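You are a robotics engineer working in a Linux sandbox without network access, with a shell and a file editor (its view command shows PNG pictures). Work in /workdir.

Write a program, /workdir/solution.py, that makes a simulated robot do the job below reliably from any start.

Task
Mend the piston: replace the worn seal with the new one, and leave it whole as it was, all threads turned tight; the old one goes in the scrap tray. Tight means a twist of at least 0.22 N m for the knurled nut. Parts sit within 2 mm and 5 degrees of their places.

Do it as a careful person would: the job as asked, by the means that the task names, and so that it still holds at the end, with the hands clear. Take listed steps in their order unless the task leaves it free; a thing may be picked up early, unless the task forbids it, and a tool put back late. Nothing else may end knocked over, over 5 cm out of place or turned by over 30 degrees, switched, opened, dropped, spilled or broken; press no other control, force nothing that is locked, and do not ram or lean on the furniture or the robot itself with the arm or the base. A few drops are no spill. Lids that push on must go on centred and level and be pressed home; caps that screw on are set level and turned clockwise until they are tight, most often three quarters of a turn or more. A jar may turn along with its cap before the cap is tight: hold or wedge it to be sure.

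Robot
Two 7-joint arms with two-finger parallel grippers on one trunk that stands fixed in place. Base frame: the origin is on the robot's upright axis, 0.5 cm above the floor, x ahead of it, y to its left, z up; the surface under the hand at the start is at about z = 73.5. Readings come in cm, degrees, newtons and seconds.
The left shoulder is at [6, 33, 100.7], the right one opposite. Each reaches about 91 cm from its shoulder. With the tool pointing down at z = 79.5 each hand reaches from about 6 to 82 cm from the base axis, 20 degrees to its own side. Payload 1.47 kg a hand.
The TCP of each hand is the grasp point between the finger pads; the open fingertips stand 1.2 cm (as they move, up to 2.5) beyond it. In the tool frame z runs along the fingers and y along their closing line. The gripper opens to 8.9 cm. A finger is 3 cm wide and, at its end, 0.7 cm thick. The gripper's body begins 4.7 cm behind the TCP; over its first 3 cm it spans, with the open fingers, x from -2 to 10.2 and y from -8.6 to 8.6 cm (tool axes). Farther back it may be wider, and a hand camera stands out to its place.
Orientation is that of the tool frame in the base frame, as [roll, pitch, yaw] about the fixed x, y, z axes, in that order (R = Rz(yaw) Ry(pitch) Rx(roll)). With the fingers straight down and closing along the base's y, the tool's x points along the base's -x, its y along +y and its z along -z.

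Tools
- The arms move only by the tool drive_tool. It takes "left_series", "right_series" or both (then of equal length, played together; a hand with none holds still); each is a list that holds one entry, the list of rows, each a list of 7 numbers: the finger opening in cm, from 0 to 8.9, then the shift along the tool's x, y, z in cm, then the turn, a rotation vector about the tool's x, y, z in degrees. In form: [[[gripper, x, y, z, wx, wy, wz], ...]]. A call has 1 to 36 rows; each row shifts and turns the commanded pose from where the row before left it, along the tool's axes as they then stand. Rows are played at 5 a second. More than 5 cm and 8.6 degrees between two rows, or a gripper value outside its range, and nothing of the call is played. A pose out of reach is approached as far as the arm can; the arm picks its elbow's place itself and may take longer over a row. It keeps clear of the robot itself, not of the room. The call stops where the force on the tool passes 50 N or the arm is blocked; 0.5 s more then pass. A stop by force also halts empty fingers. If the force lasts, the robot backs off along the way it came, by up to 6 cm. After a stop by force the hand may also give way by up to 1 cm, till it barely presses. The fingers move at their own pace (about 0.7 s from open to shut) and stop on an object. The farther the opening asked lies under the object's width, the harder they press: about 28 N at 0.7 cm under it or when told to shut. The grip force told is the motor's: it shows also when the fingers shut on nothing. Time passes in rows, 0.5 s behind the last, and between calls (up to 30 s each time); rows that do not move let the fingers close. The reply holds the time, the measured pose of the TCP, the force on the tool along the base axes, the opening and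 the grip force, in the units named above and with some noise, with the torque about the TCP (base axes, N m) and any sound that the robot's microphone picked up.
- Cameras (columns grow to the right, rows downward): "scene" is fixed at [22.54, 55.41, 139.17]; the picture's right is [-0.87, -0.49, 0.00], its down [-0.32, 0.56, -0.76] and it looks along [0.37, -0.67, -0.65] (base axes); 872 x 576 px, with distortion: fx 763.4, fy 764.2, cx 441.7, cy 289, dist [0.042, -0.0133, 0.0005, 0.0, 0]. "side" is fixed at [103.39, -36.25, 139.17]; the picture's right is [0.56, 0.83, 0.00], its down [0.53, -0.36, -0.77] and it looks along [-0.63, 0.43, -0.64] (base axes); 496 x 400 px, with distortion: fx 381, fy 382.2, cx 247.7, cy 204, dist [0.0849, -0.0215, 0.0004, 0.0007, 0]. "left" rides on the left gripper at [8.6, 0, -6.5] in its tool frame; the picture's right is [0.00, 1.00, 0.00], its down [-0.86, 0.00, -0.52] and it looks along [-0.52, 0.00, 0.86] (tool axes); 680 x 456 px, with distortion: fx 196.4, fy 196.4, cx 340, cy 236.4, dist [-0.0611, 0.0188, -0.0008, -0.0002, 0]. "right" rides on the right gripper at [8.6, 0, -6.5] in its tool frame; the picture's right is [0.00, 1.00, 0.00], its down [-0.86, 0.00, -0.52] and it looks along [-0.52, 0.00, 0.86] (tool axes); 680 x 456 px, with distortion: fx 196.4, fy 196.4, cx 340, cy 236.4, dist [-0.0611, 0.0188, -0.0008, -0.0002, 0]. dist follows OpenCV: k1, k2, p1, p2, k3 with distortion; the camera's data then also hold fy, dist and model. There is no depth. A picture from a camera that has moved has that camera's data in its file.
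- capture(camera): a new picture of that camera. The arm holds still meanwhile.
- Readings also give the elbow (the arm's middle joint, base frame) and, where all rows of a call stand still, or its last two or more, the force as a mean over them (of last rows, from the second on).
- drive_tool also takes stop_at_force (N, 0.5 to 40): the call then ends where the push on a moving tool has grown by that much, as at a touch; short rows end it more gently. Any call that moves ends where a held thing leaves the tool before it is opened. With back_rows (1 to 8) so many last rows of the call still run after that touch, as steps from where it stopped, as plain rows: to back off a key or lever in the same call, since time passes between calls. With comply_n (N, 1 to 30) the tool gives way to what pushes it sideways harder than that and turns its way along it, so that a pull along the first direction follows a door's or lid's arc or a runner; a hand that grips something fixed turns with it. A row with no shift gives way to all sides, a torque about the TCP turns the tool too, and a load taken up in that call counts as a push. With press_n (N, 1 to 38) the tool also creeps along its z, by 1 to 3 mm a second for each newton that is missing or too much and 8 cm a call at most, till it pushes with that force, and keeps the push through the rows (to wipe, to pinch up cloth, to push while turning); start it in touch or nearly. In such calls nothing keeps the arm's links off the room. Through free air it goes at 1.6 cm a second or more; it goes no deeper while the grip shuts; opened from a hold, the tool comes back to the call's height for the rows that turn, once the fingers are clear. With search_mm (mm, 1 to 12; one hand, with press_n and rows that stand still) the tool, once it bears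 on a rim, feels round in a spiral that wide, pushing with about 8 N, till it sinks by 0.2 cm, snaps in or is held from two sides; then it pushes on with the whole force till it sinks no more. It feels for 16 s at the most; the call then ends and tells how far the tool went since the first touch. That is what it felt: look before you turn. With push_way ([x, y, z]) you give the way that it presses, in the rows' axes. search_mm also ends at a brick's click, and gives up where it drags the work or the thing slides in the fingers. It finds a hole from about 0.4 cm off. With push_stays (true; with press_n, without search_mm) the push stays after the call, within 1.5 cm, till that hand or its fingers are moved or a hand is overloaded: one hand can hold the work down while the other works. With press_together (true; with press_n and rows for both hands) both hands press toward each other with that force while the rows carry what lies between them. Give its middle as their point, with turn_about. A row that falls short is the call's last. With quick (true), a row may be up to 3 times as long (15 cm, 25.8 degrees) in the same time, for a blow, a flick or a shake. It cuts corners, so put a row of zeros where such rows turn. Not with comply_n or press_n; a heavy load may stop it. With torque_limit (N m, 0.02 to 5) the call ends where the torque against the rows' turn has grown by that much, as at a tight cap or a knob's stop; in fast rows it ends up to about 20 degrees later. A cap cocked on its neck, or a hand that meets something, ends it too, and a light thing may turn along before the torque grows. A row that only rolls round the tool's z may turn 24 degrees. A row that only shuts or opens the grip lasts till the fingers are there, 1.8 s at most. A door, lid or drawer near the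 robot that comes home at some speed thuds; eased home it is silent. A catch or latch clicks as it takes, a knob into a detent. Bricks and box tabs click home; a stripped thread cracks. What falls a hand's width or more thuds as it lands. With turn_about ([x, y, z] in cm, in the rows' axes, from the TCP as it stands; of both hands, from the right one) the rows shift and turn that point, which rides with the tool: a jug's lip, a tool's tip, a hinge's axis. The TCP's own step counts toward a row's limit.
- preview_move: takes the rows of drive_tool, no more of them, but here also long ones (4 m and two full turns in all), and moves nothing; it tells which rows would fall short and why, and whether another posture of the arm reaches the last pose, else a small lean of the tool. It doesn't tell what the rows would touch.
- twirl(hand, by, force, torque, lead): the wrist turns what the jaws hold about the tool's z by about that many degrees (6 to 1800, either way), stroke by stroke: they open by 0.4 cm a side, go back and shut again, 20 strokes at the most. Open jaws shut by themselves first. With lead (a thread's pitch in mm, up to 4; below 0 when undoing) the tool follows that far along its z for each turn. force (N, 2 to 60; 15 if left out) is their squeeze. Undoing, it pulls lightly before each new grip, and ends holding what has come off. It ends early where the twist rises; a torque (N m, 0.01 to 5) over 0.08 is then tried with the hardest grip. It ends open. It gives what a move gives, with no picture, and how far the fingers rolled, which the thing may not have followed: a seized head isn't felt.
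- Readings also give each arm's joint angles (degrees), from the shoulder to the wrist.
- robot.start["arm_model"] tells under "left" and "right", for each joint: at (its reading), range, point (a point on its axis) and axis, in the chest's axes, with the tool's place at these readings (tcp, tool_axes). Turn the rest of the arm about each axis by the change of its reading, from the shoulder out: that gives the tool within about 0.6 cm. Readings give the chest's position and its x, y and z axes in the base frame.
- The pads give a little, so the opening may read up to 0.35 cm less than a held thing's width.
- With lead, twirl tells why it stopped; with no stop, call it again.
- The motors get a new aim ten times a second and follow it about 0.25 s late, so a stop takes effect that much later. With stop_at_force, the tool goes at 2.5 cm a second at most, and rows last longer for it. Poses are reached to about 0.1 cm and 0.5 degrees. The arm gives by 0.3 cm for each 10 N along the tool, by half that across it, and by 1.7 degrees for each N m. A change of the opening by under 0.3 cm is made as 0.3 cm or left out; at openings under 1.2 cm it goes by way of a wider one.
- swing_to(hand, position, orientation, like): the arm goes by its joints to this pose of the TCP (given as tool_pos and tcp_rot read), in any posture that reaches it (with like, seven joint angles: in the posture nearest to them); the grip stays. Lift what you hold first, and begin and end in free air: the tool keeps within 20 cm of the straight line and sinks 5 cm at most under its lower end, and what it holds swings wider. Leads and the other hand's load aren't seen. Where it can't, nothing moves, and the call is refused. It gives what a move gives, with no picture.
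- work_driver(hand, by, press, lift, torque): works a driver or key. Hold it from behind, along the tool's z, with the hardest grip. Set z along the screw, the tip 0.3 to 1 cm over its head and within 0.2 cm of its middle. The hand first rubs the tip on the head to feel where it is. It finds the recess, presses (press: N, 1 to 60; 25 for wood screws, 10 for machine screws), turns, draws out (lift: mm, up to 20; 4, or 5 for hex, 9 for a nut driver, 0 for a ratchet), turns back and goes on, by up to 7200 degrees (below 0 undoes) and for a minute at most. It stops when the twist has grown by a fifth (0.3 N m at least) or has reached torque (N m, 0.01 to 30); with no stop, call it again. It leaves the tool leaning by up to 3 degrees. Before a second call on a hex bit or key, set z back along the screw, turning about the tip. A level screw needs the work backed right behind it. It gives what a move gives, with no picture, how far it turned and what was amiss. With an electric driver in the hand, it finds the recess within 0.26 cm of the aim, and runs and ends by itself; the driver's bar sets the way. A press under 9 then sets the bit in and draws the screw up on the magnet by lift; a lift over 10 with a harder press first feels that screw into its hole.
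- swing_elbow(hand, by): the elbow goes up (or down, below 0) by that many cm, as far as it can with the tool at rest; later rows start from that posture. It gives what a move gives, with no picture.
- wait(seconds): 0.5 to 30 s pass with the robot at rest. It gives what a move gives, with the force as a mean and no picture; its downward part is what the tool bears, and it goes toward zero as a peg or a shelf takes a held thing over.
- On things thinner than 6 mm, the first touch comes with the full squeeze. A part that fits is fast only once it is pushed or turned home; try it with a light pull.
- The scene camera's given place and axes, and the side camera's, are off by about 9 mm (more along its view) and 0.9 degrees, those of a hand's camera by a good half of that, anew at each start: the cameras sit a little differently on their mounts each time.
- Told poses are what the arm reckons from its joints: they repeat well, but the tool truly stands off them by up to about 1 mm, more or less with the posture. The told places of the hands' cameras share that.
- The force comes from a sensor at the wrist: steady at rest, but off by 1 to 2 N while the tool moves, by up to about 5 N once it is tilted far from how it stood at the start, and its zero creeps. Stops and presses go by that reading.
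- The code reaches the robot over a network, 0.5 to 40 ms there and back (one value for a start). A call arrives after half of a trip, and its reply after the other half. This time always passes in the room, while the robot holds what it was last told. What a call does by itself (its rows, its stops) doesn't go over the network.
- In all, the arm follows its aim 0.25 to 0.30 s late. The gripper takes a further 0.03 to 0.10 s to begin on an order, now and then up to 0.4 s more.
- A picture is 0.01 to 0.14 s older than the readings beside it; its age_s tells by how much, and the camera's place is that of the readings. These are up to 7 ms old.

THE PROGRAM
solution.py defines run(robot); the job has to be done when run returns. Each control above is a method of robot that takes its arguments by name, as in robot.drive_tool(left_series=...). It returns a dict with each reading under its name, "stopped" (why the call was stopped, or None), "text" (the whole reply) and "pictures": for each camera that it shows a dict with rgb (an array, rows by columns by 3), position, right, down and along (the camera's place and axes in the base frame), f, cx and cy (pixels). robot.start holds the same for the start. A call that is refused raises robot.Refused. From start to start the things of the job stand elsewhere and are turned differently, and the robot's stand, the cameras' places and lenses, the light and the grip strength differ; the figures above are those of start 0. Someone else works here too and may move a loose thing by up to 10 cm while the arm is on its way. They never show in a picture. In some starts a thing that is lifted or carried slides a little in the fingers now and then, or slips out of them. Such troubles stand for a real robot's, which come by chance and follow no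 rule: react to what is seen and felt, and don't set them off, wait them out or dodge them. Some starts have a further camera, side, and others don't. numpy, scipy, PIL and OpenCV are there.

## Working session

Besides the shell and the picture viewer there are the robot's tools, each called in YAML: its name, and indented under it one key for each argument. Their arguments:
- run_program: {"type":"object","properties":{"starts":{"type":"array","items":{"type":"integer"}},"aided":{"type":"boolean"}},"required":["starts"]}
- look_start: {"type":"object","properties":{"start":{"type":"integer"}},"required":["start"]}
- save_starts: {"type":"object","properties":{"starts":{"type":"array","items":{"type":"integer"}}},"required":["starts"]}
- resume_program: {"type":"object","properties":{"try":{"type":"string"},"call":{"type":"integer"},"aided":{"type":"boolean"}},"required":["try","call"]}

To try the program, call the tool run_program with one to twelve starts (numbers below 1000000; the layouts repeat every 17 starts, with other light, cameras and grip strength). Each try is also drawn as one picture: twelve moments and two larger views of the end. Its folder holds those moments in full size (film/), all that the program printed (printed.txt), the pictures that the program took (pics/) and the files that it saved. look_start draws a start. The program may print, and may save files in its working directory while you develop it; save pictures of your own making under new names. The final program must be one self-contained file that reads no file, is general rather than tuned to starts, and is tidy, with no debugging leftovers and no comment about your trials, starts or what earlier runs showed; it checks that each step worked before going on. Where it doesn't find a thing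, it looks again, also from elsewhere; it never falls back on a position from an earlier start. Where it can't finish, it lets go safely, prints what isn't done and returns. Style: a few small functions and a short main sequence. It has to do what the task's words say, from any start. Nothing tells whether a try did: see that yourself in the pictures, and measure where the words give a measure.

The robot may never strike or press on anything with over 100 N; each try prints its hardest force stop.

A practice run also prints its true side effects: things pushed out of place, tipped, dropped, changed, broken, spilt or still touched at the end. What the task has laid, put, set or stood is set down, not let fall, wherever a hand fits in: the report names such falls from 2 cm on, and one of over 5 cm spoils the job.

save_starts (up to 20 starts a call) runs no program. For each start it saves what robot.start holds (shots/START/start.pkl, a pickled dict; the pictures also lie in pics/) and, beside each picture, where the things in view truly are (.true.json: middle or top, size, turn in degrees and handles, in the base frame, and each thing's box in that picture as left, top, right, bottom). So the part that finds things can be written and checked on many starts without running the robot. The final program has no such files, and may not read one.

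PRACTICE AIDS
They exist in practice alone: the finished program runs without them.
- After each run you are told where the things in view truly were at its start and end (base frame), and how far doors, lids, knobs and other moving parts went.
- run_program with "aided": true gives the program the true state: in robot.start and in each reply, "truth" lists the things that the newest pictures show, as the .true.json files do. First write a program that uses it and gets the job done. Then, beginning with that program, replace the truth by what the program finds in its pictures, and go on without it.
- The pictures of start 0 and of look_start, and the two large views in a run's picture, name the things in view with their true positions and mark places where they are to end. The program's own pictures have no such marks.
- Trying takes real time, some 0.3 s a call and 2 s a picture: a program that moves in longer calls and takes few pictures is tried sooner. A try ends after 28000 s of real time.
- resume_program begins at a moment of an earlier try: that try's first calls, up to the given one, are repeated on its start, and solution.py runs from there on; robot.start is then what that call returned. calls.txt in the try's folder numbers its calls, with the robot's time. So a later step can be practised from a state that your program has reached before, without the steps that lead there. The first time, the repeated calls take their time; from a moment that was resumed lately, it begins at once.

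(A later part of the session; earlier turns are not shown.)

```bash
cd /workdir; python3 -c "
import json,pickle,glob
for s in range(17):
    d=pickle.load(open(f'shots/{s}/start.pkl','rb'))
    print('==',s,list(d['pictures']),d['left_tool_pos'],d['right_tool_pos'],d['left_tcp_rot'],d['right_tcp_rot'], d['pictures']['scene']['position'],d['pictures']['scene']['rgb'].shape,d['pictures']['left']['rgb'].shape,d['pictures']['left']['f'])
    t=json.load(open(f'shots/{s}/pics/000_left.true.json'))
    if isinstance(t,dict): t=t.get('things',t)
    for o in t: print('  ',{k:v for k,v in o.items() if k!='box'})
"
```

```text
== 0 ['scene', 'right', 'left', 'side'] [35.16, 17.17, 111.54] [42.34, -18.61, 105.52] [179.9, -0.1, 180.0] [180.0, 0.0, -179.9] [ 22.54  55.41 139.17] (576, 872, 3) (456, 680, 3) 196.4
   {'name': 'filler piston', 'centre': [55.8, 4.9, 79.5], 'size': [13.0, 13.0, 11.9], 'yaw': -83.0, 'tilt': 0, 'foot_top_z': [73.5, 85.4]}
   {'name': 'seal', 'centre': [58.2, -18.9, 74.5], 'size': [5.2, 5.2, 1.2], 'yaw': -94.0, 'tilt': 0, 'foot_top_z': [73.9, 75.1]}
   {'name': 'guide ring', 'centre': [55.8, 4.9, 83.1], 'size': [5.1, 5.1, 1.2], 'yaw': -83.0, 'tilt': 0, 'foot_top_z': [82.5, 83.7]}
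   {'name': 'end plate', 'centre': [55.8, 4.9, 84.2], 'size': [4.8, 4.8, 1.0], 'yaw': -83.0, 'tilt': 0, 'foot_top_z': [83.7, 84.7]}
   {'name': 'knurled nut', 'centre': [55.8, 4.9, 85.6], 'size': [3.4, 3.4, 1.8], 'yaw': -83.0, 'tilt': 0, 'foot_top_z': [84.7, 86.5]}
   {'name': 'worn seal', 'centre': [55.8, 4.9, 81.9], 'size': [5.2, 5.2, 1.2], 'yaw': -83.0, 'tilt': 0, 'foot_top_z': [81.3, 82.5]}
   {'name': 'scrap tray', 'top': [54.3, 19.8, 73.9], 'size': [11.8, 11.8], 'yaw': -83.0}
   {'name': 'service tray', 'centre': [58.2, -18.9, 74.1], 'size': [22.0, 26.0, 1.2], 'yaw': -94.0, 'tilt': 0, 'foot_top_z': [73.5, 74.7]}
   {'name': 'scrap tray', 'centre': [54.3, 19.8, 75.0], 'size': [13.0, 13.0, 3.0], 'yaw': -83.0, 'tilt': 0, 'foot_top_z': [73.5, 76.5]}
== 1 ['scene', 'right', 'left', 'side'] [34.77, 18.03, 111.22] [44.3, -13.31, 103.92] [179.9, 0.0, -180.0] [-180.0, 0.0, -179.9] [ 15.67  71.6  114.92] (576, 872, 3) (456, 680, 3) 196.4
   {'name': 'filler piston', 'centre': [43.0, 1.4, 79.8], 'size': [13.0, 13.0, 11.9], 'yaw': -113.0, 'tilt': 0, 'foot_top_z': [73.9, 85.8]}
   {'name': 'seal', 'centre': [42.4, -24.6, 74.9], 'size': [5.2, 5.2, 1.2], 'yaw': -107.0, 'tilt': 0, 'foot_top_z': [74.3, 75.5]}
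   {'name': 'guide ring', 'centre': [43.0, 1.4, 83.5], 'size': [5.1, 5.1, 1.2], 'yaw': -113.0, 'tilt': 0, 'foot_top_z': [82.9, 84.1]}
   {'name': 'end plate', 'centre': [43.0, 1.4, 84.6], 'size': [4.8, 4.8, 1.0], 'yaw': -113.0, 'tilt': 0, 'foot_top_z': [84.1, 85.1]}
   {'name': 'knurled nut', 'centre': [43.0, 1.4, 86.0], 'size': [3.4, 3.4, 1.8], 'yaw': -113.0, 'tilt': 0, 'foot_top_z': [85.1, 86.9]}
   {'name': 'worn seal', 'centre': [43.0, 1.4, 82.3], 'size': [5.2, 5.2, 1.2], 'yaw': -113.0, 'tilt': 0, 'foot_top_z': [81.7, 82.9]}
   {'name': 'scrap tray', 'top': [45.9, 21.1, 74.3], 'size': [11.8, 11.8], 'yaw': -83.0}
   {'name': 'service tray', 'centre': [42.4, -24.6, 74.5], 'size': [22.0, 26.0, 1.2], 'yaw': -107.0, 'tilt': 0, 'foot_top_z': [73.9, 75.1]}
   {'name': 'piston leaflet', 'centre': [75.7, -7.2, 87.1], 'size': [42.0, 19.3, 26.5], 'yaw': -105.0, 'tilt': 0, 'foot_top_z': [73.9, 100.4]}
   {'name': 'scrap tray', 'centre': [45.9, 21.1, 75.4], 'size': [13.0, 13.0, 3.0], 'yaw': -83.0, 'tilt': 0, 'foot_top_z': [73.9, 76.9]}
== 2 ['scene', 'right', 'left', 'side'] [40.86, 21.68, 103.5] [38.41, -7.37, 111.37] [-179.8, 0.0, -179.9] [-179.9, 0.0, -179.9] [ 11.69  84.58 104.93] (576, 872, 3) (456, 680, 3) 196.4
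   {'name': 'filler piston', 'centre': [60.6, 11.7, 79.6], 'size': [13.0, 13.0, 11.9], 'yaw': -61.0, 'tilt': 0, 'foot_top_z': [73.7, 85.6]}
   {'name': 'seal', 'centre': [47.1, -15.3, 74.7], 'size': [5.2, 5.2, 1.2], 'yaw': -85.0, 'tilt': 0, 'foot_top_z': [74.1, 75.3]}
   {'name': 'guide ring', 'centre': [60.6, 11.7, 83.3], 'size': [5.1, 5.1, 1.2], 'yaw': -61.0, 'tilt': 0, 'foot_top_z': [82.7, 83.9]}
   {'name': 'end plate', 'centre': [60.6, 11.7, 84.4], 'size': [4.8, 4.8, 1.0], 'yaw': -61.0, 'tilt': 0, 'foot_top_z': [83.9, 84.9]}
   {'name': 'knurled nut', 'centre': [60.6, 11.7, 85.8], 'size': [3.4, 3.4, 1.8], 'yaw': -61.0, 'tilt': 0, 'foot_top_z': [84.9, 86.7]}
   {'name': 'worn seal', 'centre': [60.6, 11.7, 82.1], 'size': [5.2, 5.2, 1.2], 'yaw': -61.0, 'tilt': 0, 'foot_top_z': [81.5, 82.7]}
   {'name': 'scrap tray', 'top': [50.4, 31.2, 74.1], 'size': [11.8, 11.8], 'yaw': -70.0}
   {'name': 'scrap tray', 'centre': [50.4, 31.2, 75.2], 'size': [13.0, 13.0, 3.0], 'yaw': -70.0, 'tilt': 0, 'foot_top_z': [73.7, 76.7]}
   {'name': 'service tray', 'centre': [47.1, -15.3, 74.3], 'size': [22.0, 26.0, 1.2], 'yaw': -85.0, 'tilt': 0, 'foot_top_z': [73.7, 74.9]}
== 3 ['scene', 'right', 'left', 'side'] [43.29, 16.34, 105.73] [36.67, -13.64, 110.45] [180.0, 0.0, 180.0] [180.0, 0.0, -180.0] [ 58.63  61.01 145.89] (576, 872, 3) (456, 680, 3) 196.4
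   {'name': 'filler piston', 'centre': [59.8, 2.2, 80.6], 'size': [13.0, 13.0, 11.9], 'yaw': -84.0, 'tilt': 0, 'foot_top_z': [74.6, 86.5]}
   {'name': 'seal', 'centre': [54.6, -23.5, 75.6], 'size': [5.2, 5.2, 1.2], 'yaw': -73.0, 'tilt': 0, 'foot_top_z': [75.0, 76.2]}
   {'name': 'guide ring', 'centre': [59.8, 2.2, 84.2], 'size': [5.1, 5.1, 1.2], 'yaw': -84.0, 'tilt': 0, 'foot_top_z': [83.6, 84.8]}
   {'name': 'end plate', 'centre': [59.8, 2.2, 85.3], 'size': [4.8, 4.8, 1.0], 'yaw': -84.0, 'tilt': 0, 'foot_top_z': [84.8, 85.8]}
   {'name': 'knurled nut', 'centre': [59.8, 2.2, 86.7], 'size': [3.4, 3.4, 1.8], 'yaw': -84.0, 'tilt': 0, 'foot_top_z': [85.8, 87.6]}
   {'name': 'worn seal', 'centre': [59.8, 2.2, 83.0], 'size': [5.2, 5.2, 1.2], 'yaw': -84.0, 'tilt': 0, 'foot_top_z': [82.4, 83.6]}
   {'name': 'scrap tray', 'top': [61.0, 21.0, 75.0], 'size': [11.8, 11.8], 'yaw': -88.0}
   {'name': 'scrap tray', 'centre': [61.0, 21.0, 76.1], 'size': [13.0, 13.0, 3.0], 'yaw': -88.0, 'tilt': 0, 'foot_top_z': [74.6, 77.6]}
   {'name': 'service tray', 'centre': [54.6, -23.5, 75.2], 'size': [22.0, 26.0, 1.2], 'yaw': -73.0, 'tilt': 0, 'foot_top_z': [74.6, 75.8]}
== 4 ['scene', 'right', 'left', 'side'] [39.92, 23.39, 109.73] [37.51, -11.29, 109.67] [-180.0, 0.0, 179.9] [180.0, 0.1, 179.9] [ 18.19 -58.88 132.66] (576, 872, 3) (456, 680, 3) 196.4
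   {'name': 'filler piston', 'centre': [63.0, 3.6, 80.6], 'size': [13.0, 13.0, 11.9], 'yaw': -83.0, 'tilt': 0, 'foot_top_z': [74.6, 86.5]}
   {'name': 'seal', 'centre': [54.3, -21.0, 75.6], 'size': [5.2, 5.2, 1.2], 'yaw': -76.0, 'tilt': 0, 'foot_top_z': [75.0, 76.2]}
   {'name': 'guide ring', 'centre': [63.0, 3.6, 84.2], 'size': [5.1, 5.1, 1.2], 'yaw': -83.0, 'tilt': 0, 'foot_top_z': [83.6, 84.8]}
   {'name': 'end plate', 'centre': [63.0, 3.6, 85.3], 'size': [4.8, 4.8, 1.0], 'yaw': -83.0, 'tilt': 0, 'foot_top_z': [84.8, 85.8]}
   {'name': 'knurled nut', 'centre': [63.0, 3.6, 86.7], 'size': [3.4, 3.4, 1.8], 'yaw': -83.0, 'tilt': 0, 'foot_top_z': [85.8, 87.6]}
   {'name': 'worn seal', 'centre': [63.0, 3.6, 83.0], 'size': [5.2, 5.2, 1.2], 'yaw': -83.0, 'tilt': 0, 'foot_top_z': [82.4, 83.6]}
   {'name': 'scrap tray', 'top': [49.8, 20.1, 75.0], 'size': [11.8, 11.8], 'yaw': -99.0}
   {'name': 'scrap tray', 'centre': [49.8, 20.1, 76.1], 'size': [13.0, 13.0, 3.0], 'yaw': -99.0, 'tilt': 0, 'foot_top_z': [74.6, 77.6]}
   {'name': 'service tray', 'centre': [54.3, -21.0, 75.2], 'size': [22.0, 26.0, 1.2], 'yaw': -76.0, 'tilt': 0, 'foot_top_z': [74.6, 75.8]}
== 5 ['scene', 'right', 'left', 'side'] [51.99, 2.6, 105.25] [39.06, -40.94, 104.82] [180.0, 0.0, -180.0] [-180.0, 0.0, -179.9] [ -8.45 -58.2  131.06] (576, 872, 3) (456, 680, 3) 196.4
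   {'name': 'filler piston', 'centre': [57.4, -19.7, 79.2], 'size': [13.0, 13.0, 11.9], 'yaw': -71.0, 'tilt': 0, 'foot_top_z': [73.3, 85.2]}
   {'name': 'seal', 'centre': [43.5, -41.4, 74.3], 'size': [5.2, 5.2, 1.2], 'yaw': -107.0, 'tilt': 0, 'foot_top_z': [73.7, 74.9]}
   {'name': 'guide ring', 'centre': [57.4, -19.7, 82.8], 'size': [5.1, 5.1, 1.2], 'yaw': -71.0, 'tilt': 0, 'foot_top_z': [82.2, 83.4]}
   {'name': 'end plate', 'centre': [57.4, -19.7, 83.9], 'size': [4.8, 4.8, 1.0], 'yaw': -71.0, 'tilt': 0, 'foot_top_z': [83.4, 84.4]}
   {'name': 'knurled nut', 'centre': [57.4, -19.7, 85.3], 'size': [3.4, 3.4, 1.8], 'yaw': -71.0, 'tilt': 0, 'foot_top_z': [84.4, 86.2]}
   {'name': 'worn seal', 'centre': [57.4, -19.7, 81.7], 'size': [5.2, 5.2, 1.2], 'yaw': -71.0, 'tilt': 0, 'foot_top_z': [81.1, 82.3]}
   {'name': 'scrap tray', 'top': [57.0, 2.3, 73.7], 'size': [11.8, 11.8], 'yaw': -107.0}
   {'name': 'scrap tray', 'centre': [57.0, 2.3, 74.8], 'size': [13.0, 13.0, 3.0], 'yaw': -107.0, 'tilt': 0, 'foot_top_z': [73.3, 76.3]}
   {'name': 'service tray', 'centre': [43.5, -41.4, 73.9], 'size': [22.0, 26.0, 1.2], 'yaw': -107.0, 'tilt': 0, 'foot_top_z': [73.3, 74.5]}
== 6 ['scene', 'right', 'left', 'side'] [36.84, 13.41, 109.63] [43.91, -14.72, 104.61] [180.0, 0.1, 179.9] [-180.0, 0.0, -180.0] [ 15.67  99.26 148.48] (576, 872, 3) (456, 680, 3) 196.4
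   {'name': 'filler piston', 'centre': [60.6, 0.6, 79.0], 'size': [13.0, 13.0, 11.9], 'yaw': -88.0, 'tilt': 0, 'foot_top_z': [73.1, 85.0]}
   {'name': 'seal', 'centre': [44.8, -21.6, 74.1], 'size': [5.2, 5.2, 1.2], 'yaw': -93.0, 'tilt': 0, 'foot_top_z': [73.5, 74.7]}
   {'name': 'guide ring', 'centre': [60.6, 0.6, 82.7], 'size': [5.1, 5.1, 1.2], 'yaw': -88.0, 'tilt': 0, 'foot_top_z': [82.1, 83.3]}
   {'name': 'end plate', 'centre': [60.6, 0.6, 83.8], 'size': [4.8, 4.8, 1.0], 'yaw': -88.0, 'tilt': 0, 'foot_top_z': [83.3, 84.3]}
   {'name': 'knurled nut', 'centre': [60.6, 0.6, 85.1], 'size': [3.4, 3.4, 1.8], 'yaw': -88.0, 'tilt': 0, 'foot_top_z': [84.2, 86.0]}
   {'name': 'worn seal', 'centre': [60.6, 0.6, 81.5], 'size': [5.2, 5.2, 1.2], 'yaw': -88.0, 'tilt': 0, 'foot_top_z': [80.9, 82.1]}
   {'name': 'scrap tray', 'top': [56.7, 20.5, 73.5], 'size': [11.8, 11.8], 'yaw': -131.0}
   {'name': 'service tray', 'centre': [44.8, -21.6, 73.7], 'size': [22.0, 26.0, 1.2], 'yaw': -93.0, 'tilt': 0, 'foot_top_z': [73.1, 74.3]}
   {'name': 'scrap tray', 'centre': [56.7, 20.5, 74.6], 'size': [13.0, 13.0, 3.0], 'yaw': -131.0, 'tilt': 0, 'foot_top_z': [73.1, 76.1]}
   {'name': 'piston leaflet', 'centre': [82.3, -9.0, 86.3], 'size': [42.0, 19.3, 26.5], 'yaw': -90.0, 'tilt': 0, 'foot_top_z': [73.1, 99.6]}
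== 7 ['scene', 'right', 'left', 'side'] [33.74, 20.0, 112.45] [38.19, -8.61, 109.36] [-179.9, 0.1, -180.0] [180.0, 0.0, 179.9] [ -2.84 106.99 130.57] (576, 872, 3) (456, 680, 3) 196.4
   {'name': 'filler piston', 'centre': [62.3, 10.5, 79.1], 'size': [13.0, 13.0, 11.9], 'yaw': -81.0, 'tilt': 0, 'foot_top_z': [73.2, 85.1]}
   {'name': 'seal', 'centre': [53.5, -13.4, 74.2], 'size': [5.2, 5.2, 1.2], 'yaw': -78.0, 'tilt': 0, 'foot_top_z': [73.6, 74.8]}
   {'name': 'guide ring', 'centre': [62.3, 10.5, 82.8], 'size': [5.1, 5.1, 1.2], 'yaw': -81.0, 'tilt': 0, 'foot_top_z': [82.2, 83.4]}
   {'name': 'end plate', 'centre': [62.3, 10.5, 83.9], 'size': [4.8, 4.8, 1.0], 'yaw': -81.0, 'tilt': 0, 'foot_top_z': [83.4, 84.4]}
   {'name': 'knurled nut', 'centre': [62.3, 10.5, 85.3], 'size': [3.4, 3.4, 1.8], 'yaw': -81.0, 'tilt': 0, 'foot_top_z': [84.4, 86.2]}
   {'name': 'worn seal', 'centre': [62.3, 10.5, 81.6], 'size': [5.2, 5.2, 1.2], 'yaw': -81.0, 'tilt': 0, 'foot_top_z': [81.0, 82.2]}
   {'name': 'scrap tray', 'top': [58.8, 32.2, 73.6], 'size': [11.8, 11.8], 'yaw': -118.0}
   {'name': 'service tray', 'centre': [53.5, -13.4, 73.8], 'size': [22.0, 26.0, 1.2], 'yaw': -78.0, 'tilt': 0, 'foot_top_z': [73.2, 74.4]}
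== 8 ['scene', 'right', 'left', 'side'] [39.88, 23.48, 104.31] [37.78, -10.31, 109.45] [179.9, 0.0, 180.0] [-179.9, 0.0, 180.0] [  9.92 -82.8  153.8 ] (576, 872, 3) (456, 680, 3) 196.4
   {'name': 'filler piston', 'centre': [55.8, 5.9, 78.9], 'size': [13.0, 13.0, 11.9], 'yaw': -81.0, 'tilt': 0, 'foot_top_z': [73.0, 84.9]}
   {'name': 'seal', 'centre': [58.9, -21.7, 74.0], 'size': [5.2, 5.2, 1.2], 'yaw': -94.0, 'tilt': 0, 'foot_top_z': [73.4, 74.6]}
   {'name': 'guide ring', 'centre': [55.8, 5.9, 82.6], 'size': [5.1, 5.1, 1.2], 'yaw': -81.0, 'tilt': 0, 'foot_top_z': [82.0, 83.2]}
   {'name': 'end plate', 'centre': [55.8, 5.9, 83.7], 'size': [4.8, 4.8, 1.0], 'yaw': -81.0, 'tilt': 0, 'foot_top_z': [83.2, 84.2]}
   {'name': 'knurled nut', 'centre': [55.8, 5.9, 85.1], 'size': [3.4, 3.4, 1.8], 'yaw': -81.0, 'tilt': 0, 'foot_top_z': [84.2, 86.0]}
   {'name': 'worn seal', 'centre': [55.8, 5.9, 81.4], 'size': [5.2, 5.2, 1.2], 'yaw': -81.0, 'tilt': 0, 'foot_top_z': [80.8, 82.0]}
   {'name': 'scrap tray', 'top': [56.0, 23.9, 73.4], 'size': [11.8, 11.8], 'yaw': -71.0}
   {'name': 'scrap tray', 'centre': [56.0, 23.9, 74.5], 'size': [13.0, 13.0, 3.0], 'yaw': -71.0, 'tilt': 0, 'foot_top_z': [73.0, 76.0]}
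   {'name': 'service tray', 'centre': [58.9, -21.7, 73.6], 'size': [22.0, 26.0, 1.2], 'yaw': -94.0, 'tilt': 0, 'foot_top_z': [73.0, 74.2]}
== 9 ['scene', 'right', 'left', 'side'] [44.54, 12.5, 104.66] [36.34, -14.47, 111.59] [-179.9, 0.1, -180.0] [-180.0, 0.1, 180.0] [ 23.59  65.02 117.71] (576, 872, 3) (456, 680, 3) 196.4
   {'name': 'filler piston', 'centre': [50.0, -2.0, 80.6], 'size': [13.0, 13.0, 11.9], 'yaw': -76.0, 'tilt': 0, 'foot_top_z': [74.7, 86.6]}
   {'name': 'seal', 'centre': [51.3, -28.0, 75.7], 'size': [5.2, 5.2, 1.2], 'yaw': -84.0, 'tilt': 0, 'foot_top_z': [75.1, 76.3]}
   {'name': 'guide ring', 'centre': [50.0, -2.0, 84.3], 'size': [5.1, 5.1, 1.2], 'yaw': -76.0, 'tilt': 0, 'foot_top_z': [83.7, 84.9]}
   {'name': 'end plate', 'centre': [50.0, -2.0, 85.4], 'size': [4.8, 4.8, 1.0], 'yaw': -76.0, 'tilt': 0, 'foot_top_z': [84.9, 85.9]}
   {'name': 'knurled nut', 'centre': [50.0, -2.0, 86.8], 'size': [3.4, 3.4, 1.8], 'yaw': -76.0, 'tilt': 0, 'foot_top_z': [85.9, 87.7]}
   {'name': 'worn seal', 'centre': [50.0, -2.0, 83.1], 'size': [5.2, 5.2, 1.2], 'yaw': -76.0, 'tilt': 0, 'foot_top_z': [82.5, 83.7]}
   {'name': 'scrap tray', 'top': [63.1, 12.6, 75.1], 'size': [11.8, 11.8], 'yaw': -101.0}
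   {'name': 'scrap tray', 'centre': [63.1, 12.6, 76.2], 'size': [13.0, 13.0, 3.0], 'yaw': -101.0, 'tilt': 0, 'foot_top_z': [74.7, 77.7]}
   {'name': 'service tray', 'centre': [51.3, -28.0, 75.3], 'size': [22.0, 26.0, 1.2], 'yaw': -84.0, 'tilt': 0, 'foot_top_z': [74.7, 75.9]}
== 10 ['scene', 'right', 'left', 'side'] [35.91, 15.67, 112.85] [43.4, -16.0, 105.51] [180.0, 0.0, -180.0] [179.9, 0.0, 179.9] [ 14.26  86.99 164.19] (576, 872, 3) (456, 680, 3) 196.4
   {'name': 'filler piston', 'centre': [45.2, -0.6, 80.4], 'size': [13.0, 13.0, 11.9], 'yaw': -71.0, 'tilt': 0, 'foot_top_z': [74.4, 86.3]}
   {'name': 'seal', 'centre': [47.3, -25.2, 75.4], 'size': [5.2, 5.2, 1.2], 'yaw': -88.0, 'tilt': 0, 'foot_top_z': [74.8, 76.0]}
   {'name': 'guide ring', 'centre': [45.2, -0.6, 84.0], 'size': [5.1, 5.1, 1.2], 'yaw': -71.0, 'tilt': 0, 'foot_top_z': [83.4, 84.6]}
   {'name': 'end plate', 'centre': [45.2, -0.6, 85.1], 'size': [4.8, 4.8, 1.0], 'yaw': -71.0, 'tilt': 0, 'foot_top_z': [84.6, 85.6]}
   {'name': 'knurled nut', 'centre': [45.2, -0.6, 86.5], 'size': [3.4, 3.4, 1.8], 'yaw': -71.0, 'tilt': 0, 'foot_top_z': [85.6, 87.4]}
   {'name': 'worn seal', 'centre': [45.2, -0.6, 82.8], 'size': [5.2, 5.2, 1.2], 'yaw': -71.0, 'tilt': 0, 'foot_top_z': [82.2, 83.4]}
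   {'name': 'scrap tray', 'top': [57.6, 17.2, 74.8], 'size': [11.8, 11.8], 'yaw': -87.0}
   {'name': 'service tray', 'centre': [47.3, -25.2, 75.0], 'size': [22.0, 26.0, 1.2], 'yaw': -88.0, 'tilt': 0, 'foot_top_z': [74.4, 75.6]}
   {'name': 'scrap tray', 'centre': [57.6, 17.2, 75.9], 'size': [13.0, 13.0, 3.0], 'yaw': -87.0, 'tilt': 0, 'foot_top_z': [74.4, 77.4]}
== 11 ['scene', 'right', 'left', 'side'] [42.27, 18.98, 106.57] [44.34, -13.12, 102.53] [180.0, 0.0, -180.0] [-180.0, 0.0, -180.0] [ 25.85 -56.56 132.75] (576, 872, 3) (456, 680, 3) 196.4
   {'name': 'filler piston', 'centre': [63.5, 4.1, 79.5], 'size': [13.0, 13.0, 11.9], 'yaw': -104.0, 'tilt': 0, 'foot_top_z': [73.5, 85.4]}
   {'name': 'seal', 'centre': [72.8, -21.1, 74.5], 'size': [5.2, 5.2, 1.2], 'yaw': -64.0, 'tilt': 0, 'foot_top_z': [73.9, 75.1]}
   {'name': 'guide ring', 'centre': [63.5, 4.1, 83.1], 'size': [5.1, 5.1, 1.2], 'yaw': -104.0, 'tilt': 0, 'foot_top_z': [82.5, 83.7]}
   {'name': 'end plate', 'centre': [63.5, 4.1, 84.2], 'size': [4.8, 4.8, 1.0], 'yaw': -104.0, 'tilt': 0, 'foot_top_z': [83.7, 84.7]}
   {'name': 'knurled nut', 'centre': [63.5, 4.1, 85.6], 'size': [3.4, 3.4, 1.8], 'yaw': -104.0, 'tilt': 0, 'foot_top_z': [84.7, 86.5]}
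   {'name': 'worn seal', 'centre': [63.5, 4.1, 81.9], 'size': [5.2, 5.2, 1.2], 'yaw': -104.0, 'tilt': 0, 'foot_top_z': [81.3, 82.5]}
   {'name': 'scrap tray', 'top': [65.9, 23.4, 73.9], 'size': [11.8, 11.8], 'yaw': -90.0}
   {'name': 'scrap tray', 'centre': [65.9, 23.4, 75.0], 'size': [13.0, 13.0, 3.0], 'yaw': -90.0, 'tilt': 0, 'foot_top_z': [73.5, 76.5]}
   {'name': 'service tray', 'centre': [72.8, -21.1, 74.1], 'size': [22.0, 26.0, 1.2], 'yaw': -64.0, 'tilt': 0, 'foot_top_z': [73.5, 74.7]}
== 12 ['scene', 'right', 'left', 'side'] [45.58, 27.92, 107.15] [44.48, -12.58, 103.2] [-180.0, 0.1, 180.0] [-180.0, 0.0, 180.0] [ 64.26  97.12 164.73] (576, 872, 3) (456, 680, 3) 196.4
   {'name': 'filler piston', 'centre': [62.1, 3.3, 80.0], 'size': [13.0, 13.0, 11.9], 'yaw': -115.0, 'tilt': 0, 'foot_top_z': [74.0, 85.9]}
   {'name': 'seal', 'centre': [47.8, -17.8, 75.0], 'size': [5.2, 5.2, 1.2], 'yaw': -92.0, 'tilt': 0, 'foot_top_z': [74.4, 75.6]}
   {'name': 'guide ring', 'centre': [62.1, 3.3, 83.6], 'size': [5.1, 5.1, 1.2], 'yaw': -115.0, 'tilt': 0, 'foot_top_z': [83.0, 84.2]}
   {'name': 'end plate', 'centre': [62.1, 3.3, 84.7], 'size': [4.8, 4.8, 1.0], 'yaw': -115.0, 'tilt': 0, 'foot_top_z': [84.2, 85.2]}
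   {'name': 'knurled nut', 'centre': [62.1, 3.3, 86.1], 'size': [3.4, 3.4, 1.8], 'yaw': -115.0, 'tilt': 0, 'foot_top_z': [85.2, 87.0]}
   {'name': 'worn seal', 'centre': [62.1, 3.3, 82.4], 'size': [5.2, 5.2, 1.2], 'yaw': -115.0, 'tilt': 0, 'foot_top_z': [81.8, 83.0]}
   {'name': 'scrap tray', 'top': [66.8, 24.1, 74.4], 'size': [11.8, 11.8], 'yaw': -121.0}
   {'name': 'service tray', 'centre': [47.8, -17.8, 74.6], 'size': [22.0, 26.0, 1.2], 'yaw': -92.0, 'tilt': 0, 'foot_top_z': [74.0, 75.2]}
   {'name': 'scrap tray', 'centre': [66.8, 24.1, 75.5], 'size': [13.0, 13.0, 3.0], 'yaw': -121.0, 'tilt': 0, 'foot_top_z': [74.0, 77.0]}
== 13 ['scene', 'right', 'left', 'side'] [39.51, 24.14, 104.07] [36.59, -13.94, 112.29] [-180.0, 0.0, 180.0] [179.9, 0.1, 179.9] [ 18.48 -67.28 111.2 ] (576, 872, 3) (456, 680, 3) 196.4
   {'name': 'filler piston', 'centre': [61.2, 6.5, 79.0], 'size': [13.0, 13.0, 11.9], 'yaw': -79.0, 'tilt': 0, 'foot_top_z': [73.0, 84.9]}
   {'name': 'seal', 'centre': [61.8, -20.7, 74.0], 'size': [5.2, 5.2, 1.2], 'yaw': -66.0, 'tilt': 0, 'foot_top_z': [73.4, 74.6]}
   {'name': 'guide ring', 'centre': [61.2, 6.5, 82.6], 'size': [5.1, 5.1, 1.2], 'yaw': -79.0, 'tilt': 0, 'foot_top_z': [82.0, 83.2]}
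   {'name': 'end plate', 'centre': [61.2, 6.5, 83.7], 'size': [4.8, 4.8, 1.0], 'yaw': -79.0, 'tilt': 0, 'foot_top_z': [83.2, 84.2]}
   {'name': 'knurled nut', 'centre': [61.2, 6.5, 85.1], 'size': [3.4, 3.4, 1.8], 'yaw': -79.0, 'tilt': 0, 'foot_top_z': [84.2, 86.0]}
   {'name': 'worn seal', 'centre': [61.2, 6.5, 81.4], 'size': [5.2, 5.2, 1.2], 'yaw': -79.0, 'tilt': 0, 'foot_top_z': [80.8, 82.0]}
   {'name': 'scrap tray', 'top': [58.9, 23.1, 73.4], 'size': [11.8, 11.8], 'yaw': -73.0}
   {'name': 'scrap tray', 'centre': [58.9, 23.1, 74.5], 'size': [13.0, 13.0, 3.0], 'yaw': -73.0, 'tilt': 0, 'foot_top_z': [73.0, 76.0]}
== 14 ['scene', 'right', 'left', 'side'] [40.96, 21.44, 104.09] [45.76, -6.77, 113.15] [179.9, -0.1, 179.8] [179.9, -0.1, 180.0] [ 23.65 -55.16 134.9 ] (576, 872, 3) (456, 680, 3) 196.4
   {'name': 'filler piston', 'centre': [56.3, 9.6, 80.6], 'size': [13.0, 13.0, 11.9], 'yaw': -83.0, 'tilt': 0, 'foot_top_z': [74.6, 86.5]}
   {'name': 'seal', 'centre': [52.4, -15.8, 75.6], 'size': [5.2, 5.2, 1.2], 'yaw': -79.0, 'tilt': 0, 'foot_top_z': [75.0, 76.2]}
   {'name': 'guide ring', 'centre': [56.3, 9.6, 84.2], 'size': [5.1, 5.1, 1.2], 'yaw': -83.0, 'tilt': 0, 'foot_top_z': [83.6, 84.8]}
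   {'name': 'end plate', 'centre': [56.3, 9.6, 85.3], 'size': [4.8, 4.8, 1.0], 'yaw': -83.0, 'tilt': 0, 'foot_top_z': [84.8, 85.8]}
   {'name': 'knurled nut', 'centre': [56.3, 9.6, 86.7], 'size': [3.4, 3.4, 1.8], 'yaw': -83.0, 'tilt': 0, 'foot_top_z': [85.8, 87.6]}
   {'name': 'worn seal', 'centre': [56.3, 9.6, 83.0], 'size': [5.2, 5.2, 1.2], 'yaw': -83.0, 'tilt': 0, 'foot_top_z': [82.4, 83.6]}
   {'name': 'scrap tray', 'top': [53.8, 28.6, 75.0], 'size': [11.8, 11.8], 'yaw': -78.0}
   {'name': 'scrap tray', 'centre': [53.8, 28.6, 76.1], 'size': [13.0, 13.0, 3.0], 'yaw': -78.0, 'tilt': 0, 'foot_top_z': [74.6, 77.6]}
   {'name': 'service tray', 'centre': [52.4, -15.8, 75.2], 'size': [22.0, 26.0, 1.2], 'yaw': -79.0, 'tilt': 0, 'foot_top_z': [74.6, 75.8]}
   {'name': 'piston leaflet', 'centre': [80.1, 16.8, 87.9], 'size': [42.0, 19.3, 26.5], 'yaw': -83.0, 'tilt': 0, 'foot_top_z': [74.6, 101.2]}
== 15 ['scene', 'right', 'left', 'side'] [43.14, 47.37, 104.46] [39.17, 1.59, 110.57] [-179.9, -0.1, -180.0] [180.0, 0.0, 180.0] [-24.75  87.43 154.03] (576, 872, 3) (456, 680, 3) 196.4
   {'name': 'filler piston', 'centre': [43.8, 17.9, 80.2], 'size': [13.0, 13.0, 11.9], 'yaw': -75.0, 'tilt': 0, 'foot_top_z': [74.2, 86.1]}
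   {'name': 'seal', 'centre': [48.3, -6.7, 75.2], 'size': [5.2, 5.2, 1.2], 'yaw': -105.0, 'tilt': 0, 'foot_top_z': [74.6, 75.8]}
   {'name': 'guide ring', 'centre': [43.8, 17.9, 83.8], 'size': [5.1, 5.1, 1.2], 'yaw': -75.0, 'tilt': 0, 'foot_top_z': [83.2, 84.4]}
   {'name': 'end plate', 'centre': [43.8, 17.9, 84.9], 'size': [4.8, 4.8, 1.0], 'yaw': -75.0, 'tilt': 0, 'foot_top_z': [84.4, 85.4]}
   {'name': 'knurled nut', 'centre': [43.8, 17.9, 86.3], 'size': [3.4, 3.4, 1.8], 'yaw': -75.0, 'tilt': 0, 'foot_top_z': [85.4, 87.2]}
   {'name': 'worn seal', 'centre': [43.8, 17.9, 82.6], 'size': [5.2, 5.2, 1.2], 'yaw': -75.0, 'tilt': 0, 'foot_top_z': [82.0, 83.2]}
   {'name': 'scrap tray', 'top': [47.2, 33.8, 74.6], 'size': [11.8, 11.8], 'yaw': -80.0}
   {'name': 'scrap tray', 'centre': [47.2, 33.8, 75.7], 'size': [13.0, 13.0, 3.0], 'yaw': -80.0, 'tilt': 0, 'foot_top_z': [74.2, 77.2]}
   {'name': 'service tray', 'centre': [48.3, -6.7, 74.8], 'size': [22.0, 26.0, 1.2], 'yaw': -105.0, 'tilt': 0, 'foot_top_z': [74.2, 75.4]}
== 16 ['scene', 'right', 'left', 'side'] [36.46, 14.39, 109.72] [36.7, -13.59, 109.74] [180.0, 0.1, -180.0] [180.0, 0.0, 180.0] [ 37.55  62.17 139.23] (576, 872, 3) (456, 680, 3) 196.4
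   {'name': 'filler piston', 'centre': [68.8, 3.8, 79.0], 'size': [13.0, 13.0, 11.9], 'yaw': -87.0, 'tilt': 0, 'foot_top_z': [73.1, 85.0]}
   {'name': 'seal', 'centre': [54.1, -21.3, 74.1], 'size': [5.2, 5.2, 1.2], 'yaw': -86.0, 'tilt': 0, 'foot_top_z': [73.5, 74.7]}
   {'name': 'guide ring', 'centre': [68.8, 3.8, 82.7], 'size': [5.1, 5.1, 1.2], 'yaw': -87.0, 'tilt': 0, 'foot_top_z': [82.1, 83.3]}
   {'name': 'end plate', 'centre': [68.8, 3.8, 83.8], 'size': [4.8, 4.8, 1.0], 'yaw': -87.0, 'tilt': 0, 'foot_top_z': [83.3, 84.3]}
   {'name': 'knurled nut', 'centre': [68.8, 3.8, 85.2], 'size': [3.4, 3.4, 1.8], 'yaw': -87.0, 'tilt': 0, 'foot_top_z': [84.3, 86.1]}
   {'name': 'worn seal', 'centre': [68.8, 3.8, 81.5], 'size': [5.2, 5.2, 1.2], 'yaw': -87.0, 'tilt': 0, 'foot_top_z': [80.9, 82.1]}
   {'name': 'scrap tray', 'top': [59.8, 21.5, 73.5], 'size': [11.8, 11.8], 'yaw': -89.0}
   {'name': 'service tray', 'centre': [54.1, -21.3, 73.7], 'size': [22.0, 26.0, 1.2], 'yaw': -86.0, 'tilt': 0, 'foot_top_z': [73.1, 74.3]}
   {'name': 'scrap tray', 'centre': [59.8, 21.5, 74.6], 'size': [13.0, 13.0, 3.0], 'yaw': -89.0, 'tilt': 0, 'foot_top_z': [73.1, 76.1]}
```

```bash
cd /workdir; mkdir -p tmp; python3 -c "
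import pickle,cv2,numpy as np
for cam,sz in (('scene',(654,432)),('right',(680,456))):
  ims=[]
  for s in range(17):
    d=pickle.load(open(f'shots/{s}/start.pkl','rb'))
    im=cv2.resize(d['pictures'][cam]['rgb'][:,:,::-1].copy(),sz,interpolation=cv2.INTER_AREA)
    cv2.putText(im,str(s),(10,30),0,1,(0,255,255),2)
    ims.append(im)
  ims.append(ims[0]*0)
  for k in range(2):
    cv2.imwrite(f'tmp/{cam}{k}.png',np.vstack([np.hstack(ims[9*k+3*r:9*k+3*r+3]) for r in range(3)]))
d=pickle.load(open('shots/0/start.pkl','rb'))
im=d['pictures']['scene']['rgb'][:,:,::-1]
cv2.imwrite('tmp/a.png',cv2.resize(im[30:450,0:520],None,fx=3,fy=3,interpolation=cv2.INTER_CUBIC))
"
```

```text
(no output)
```

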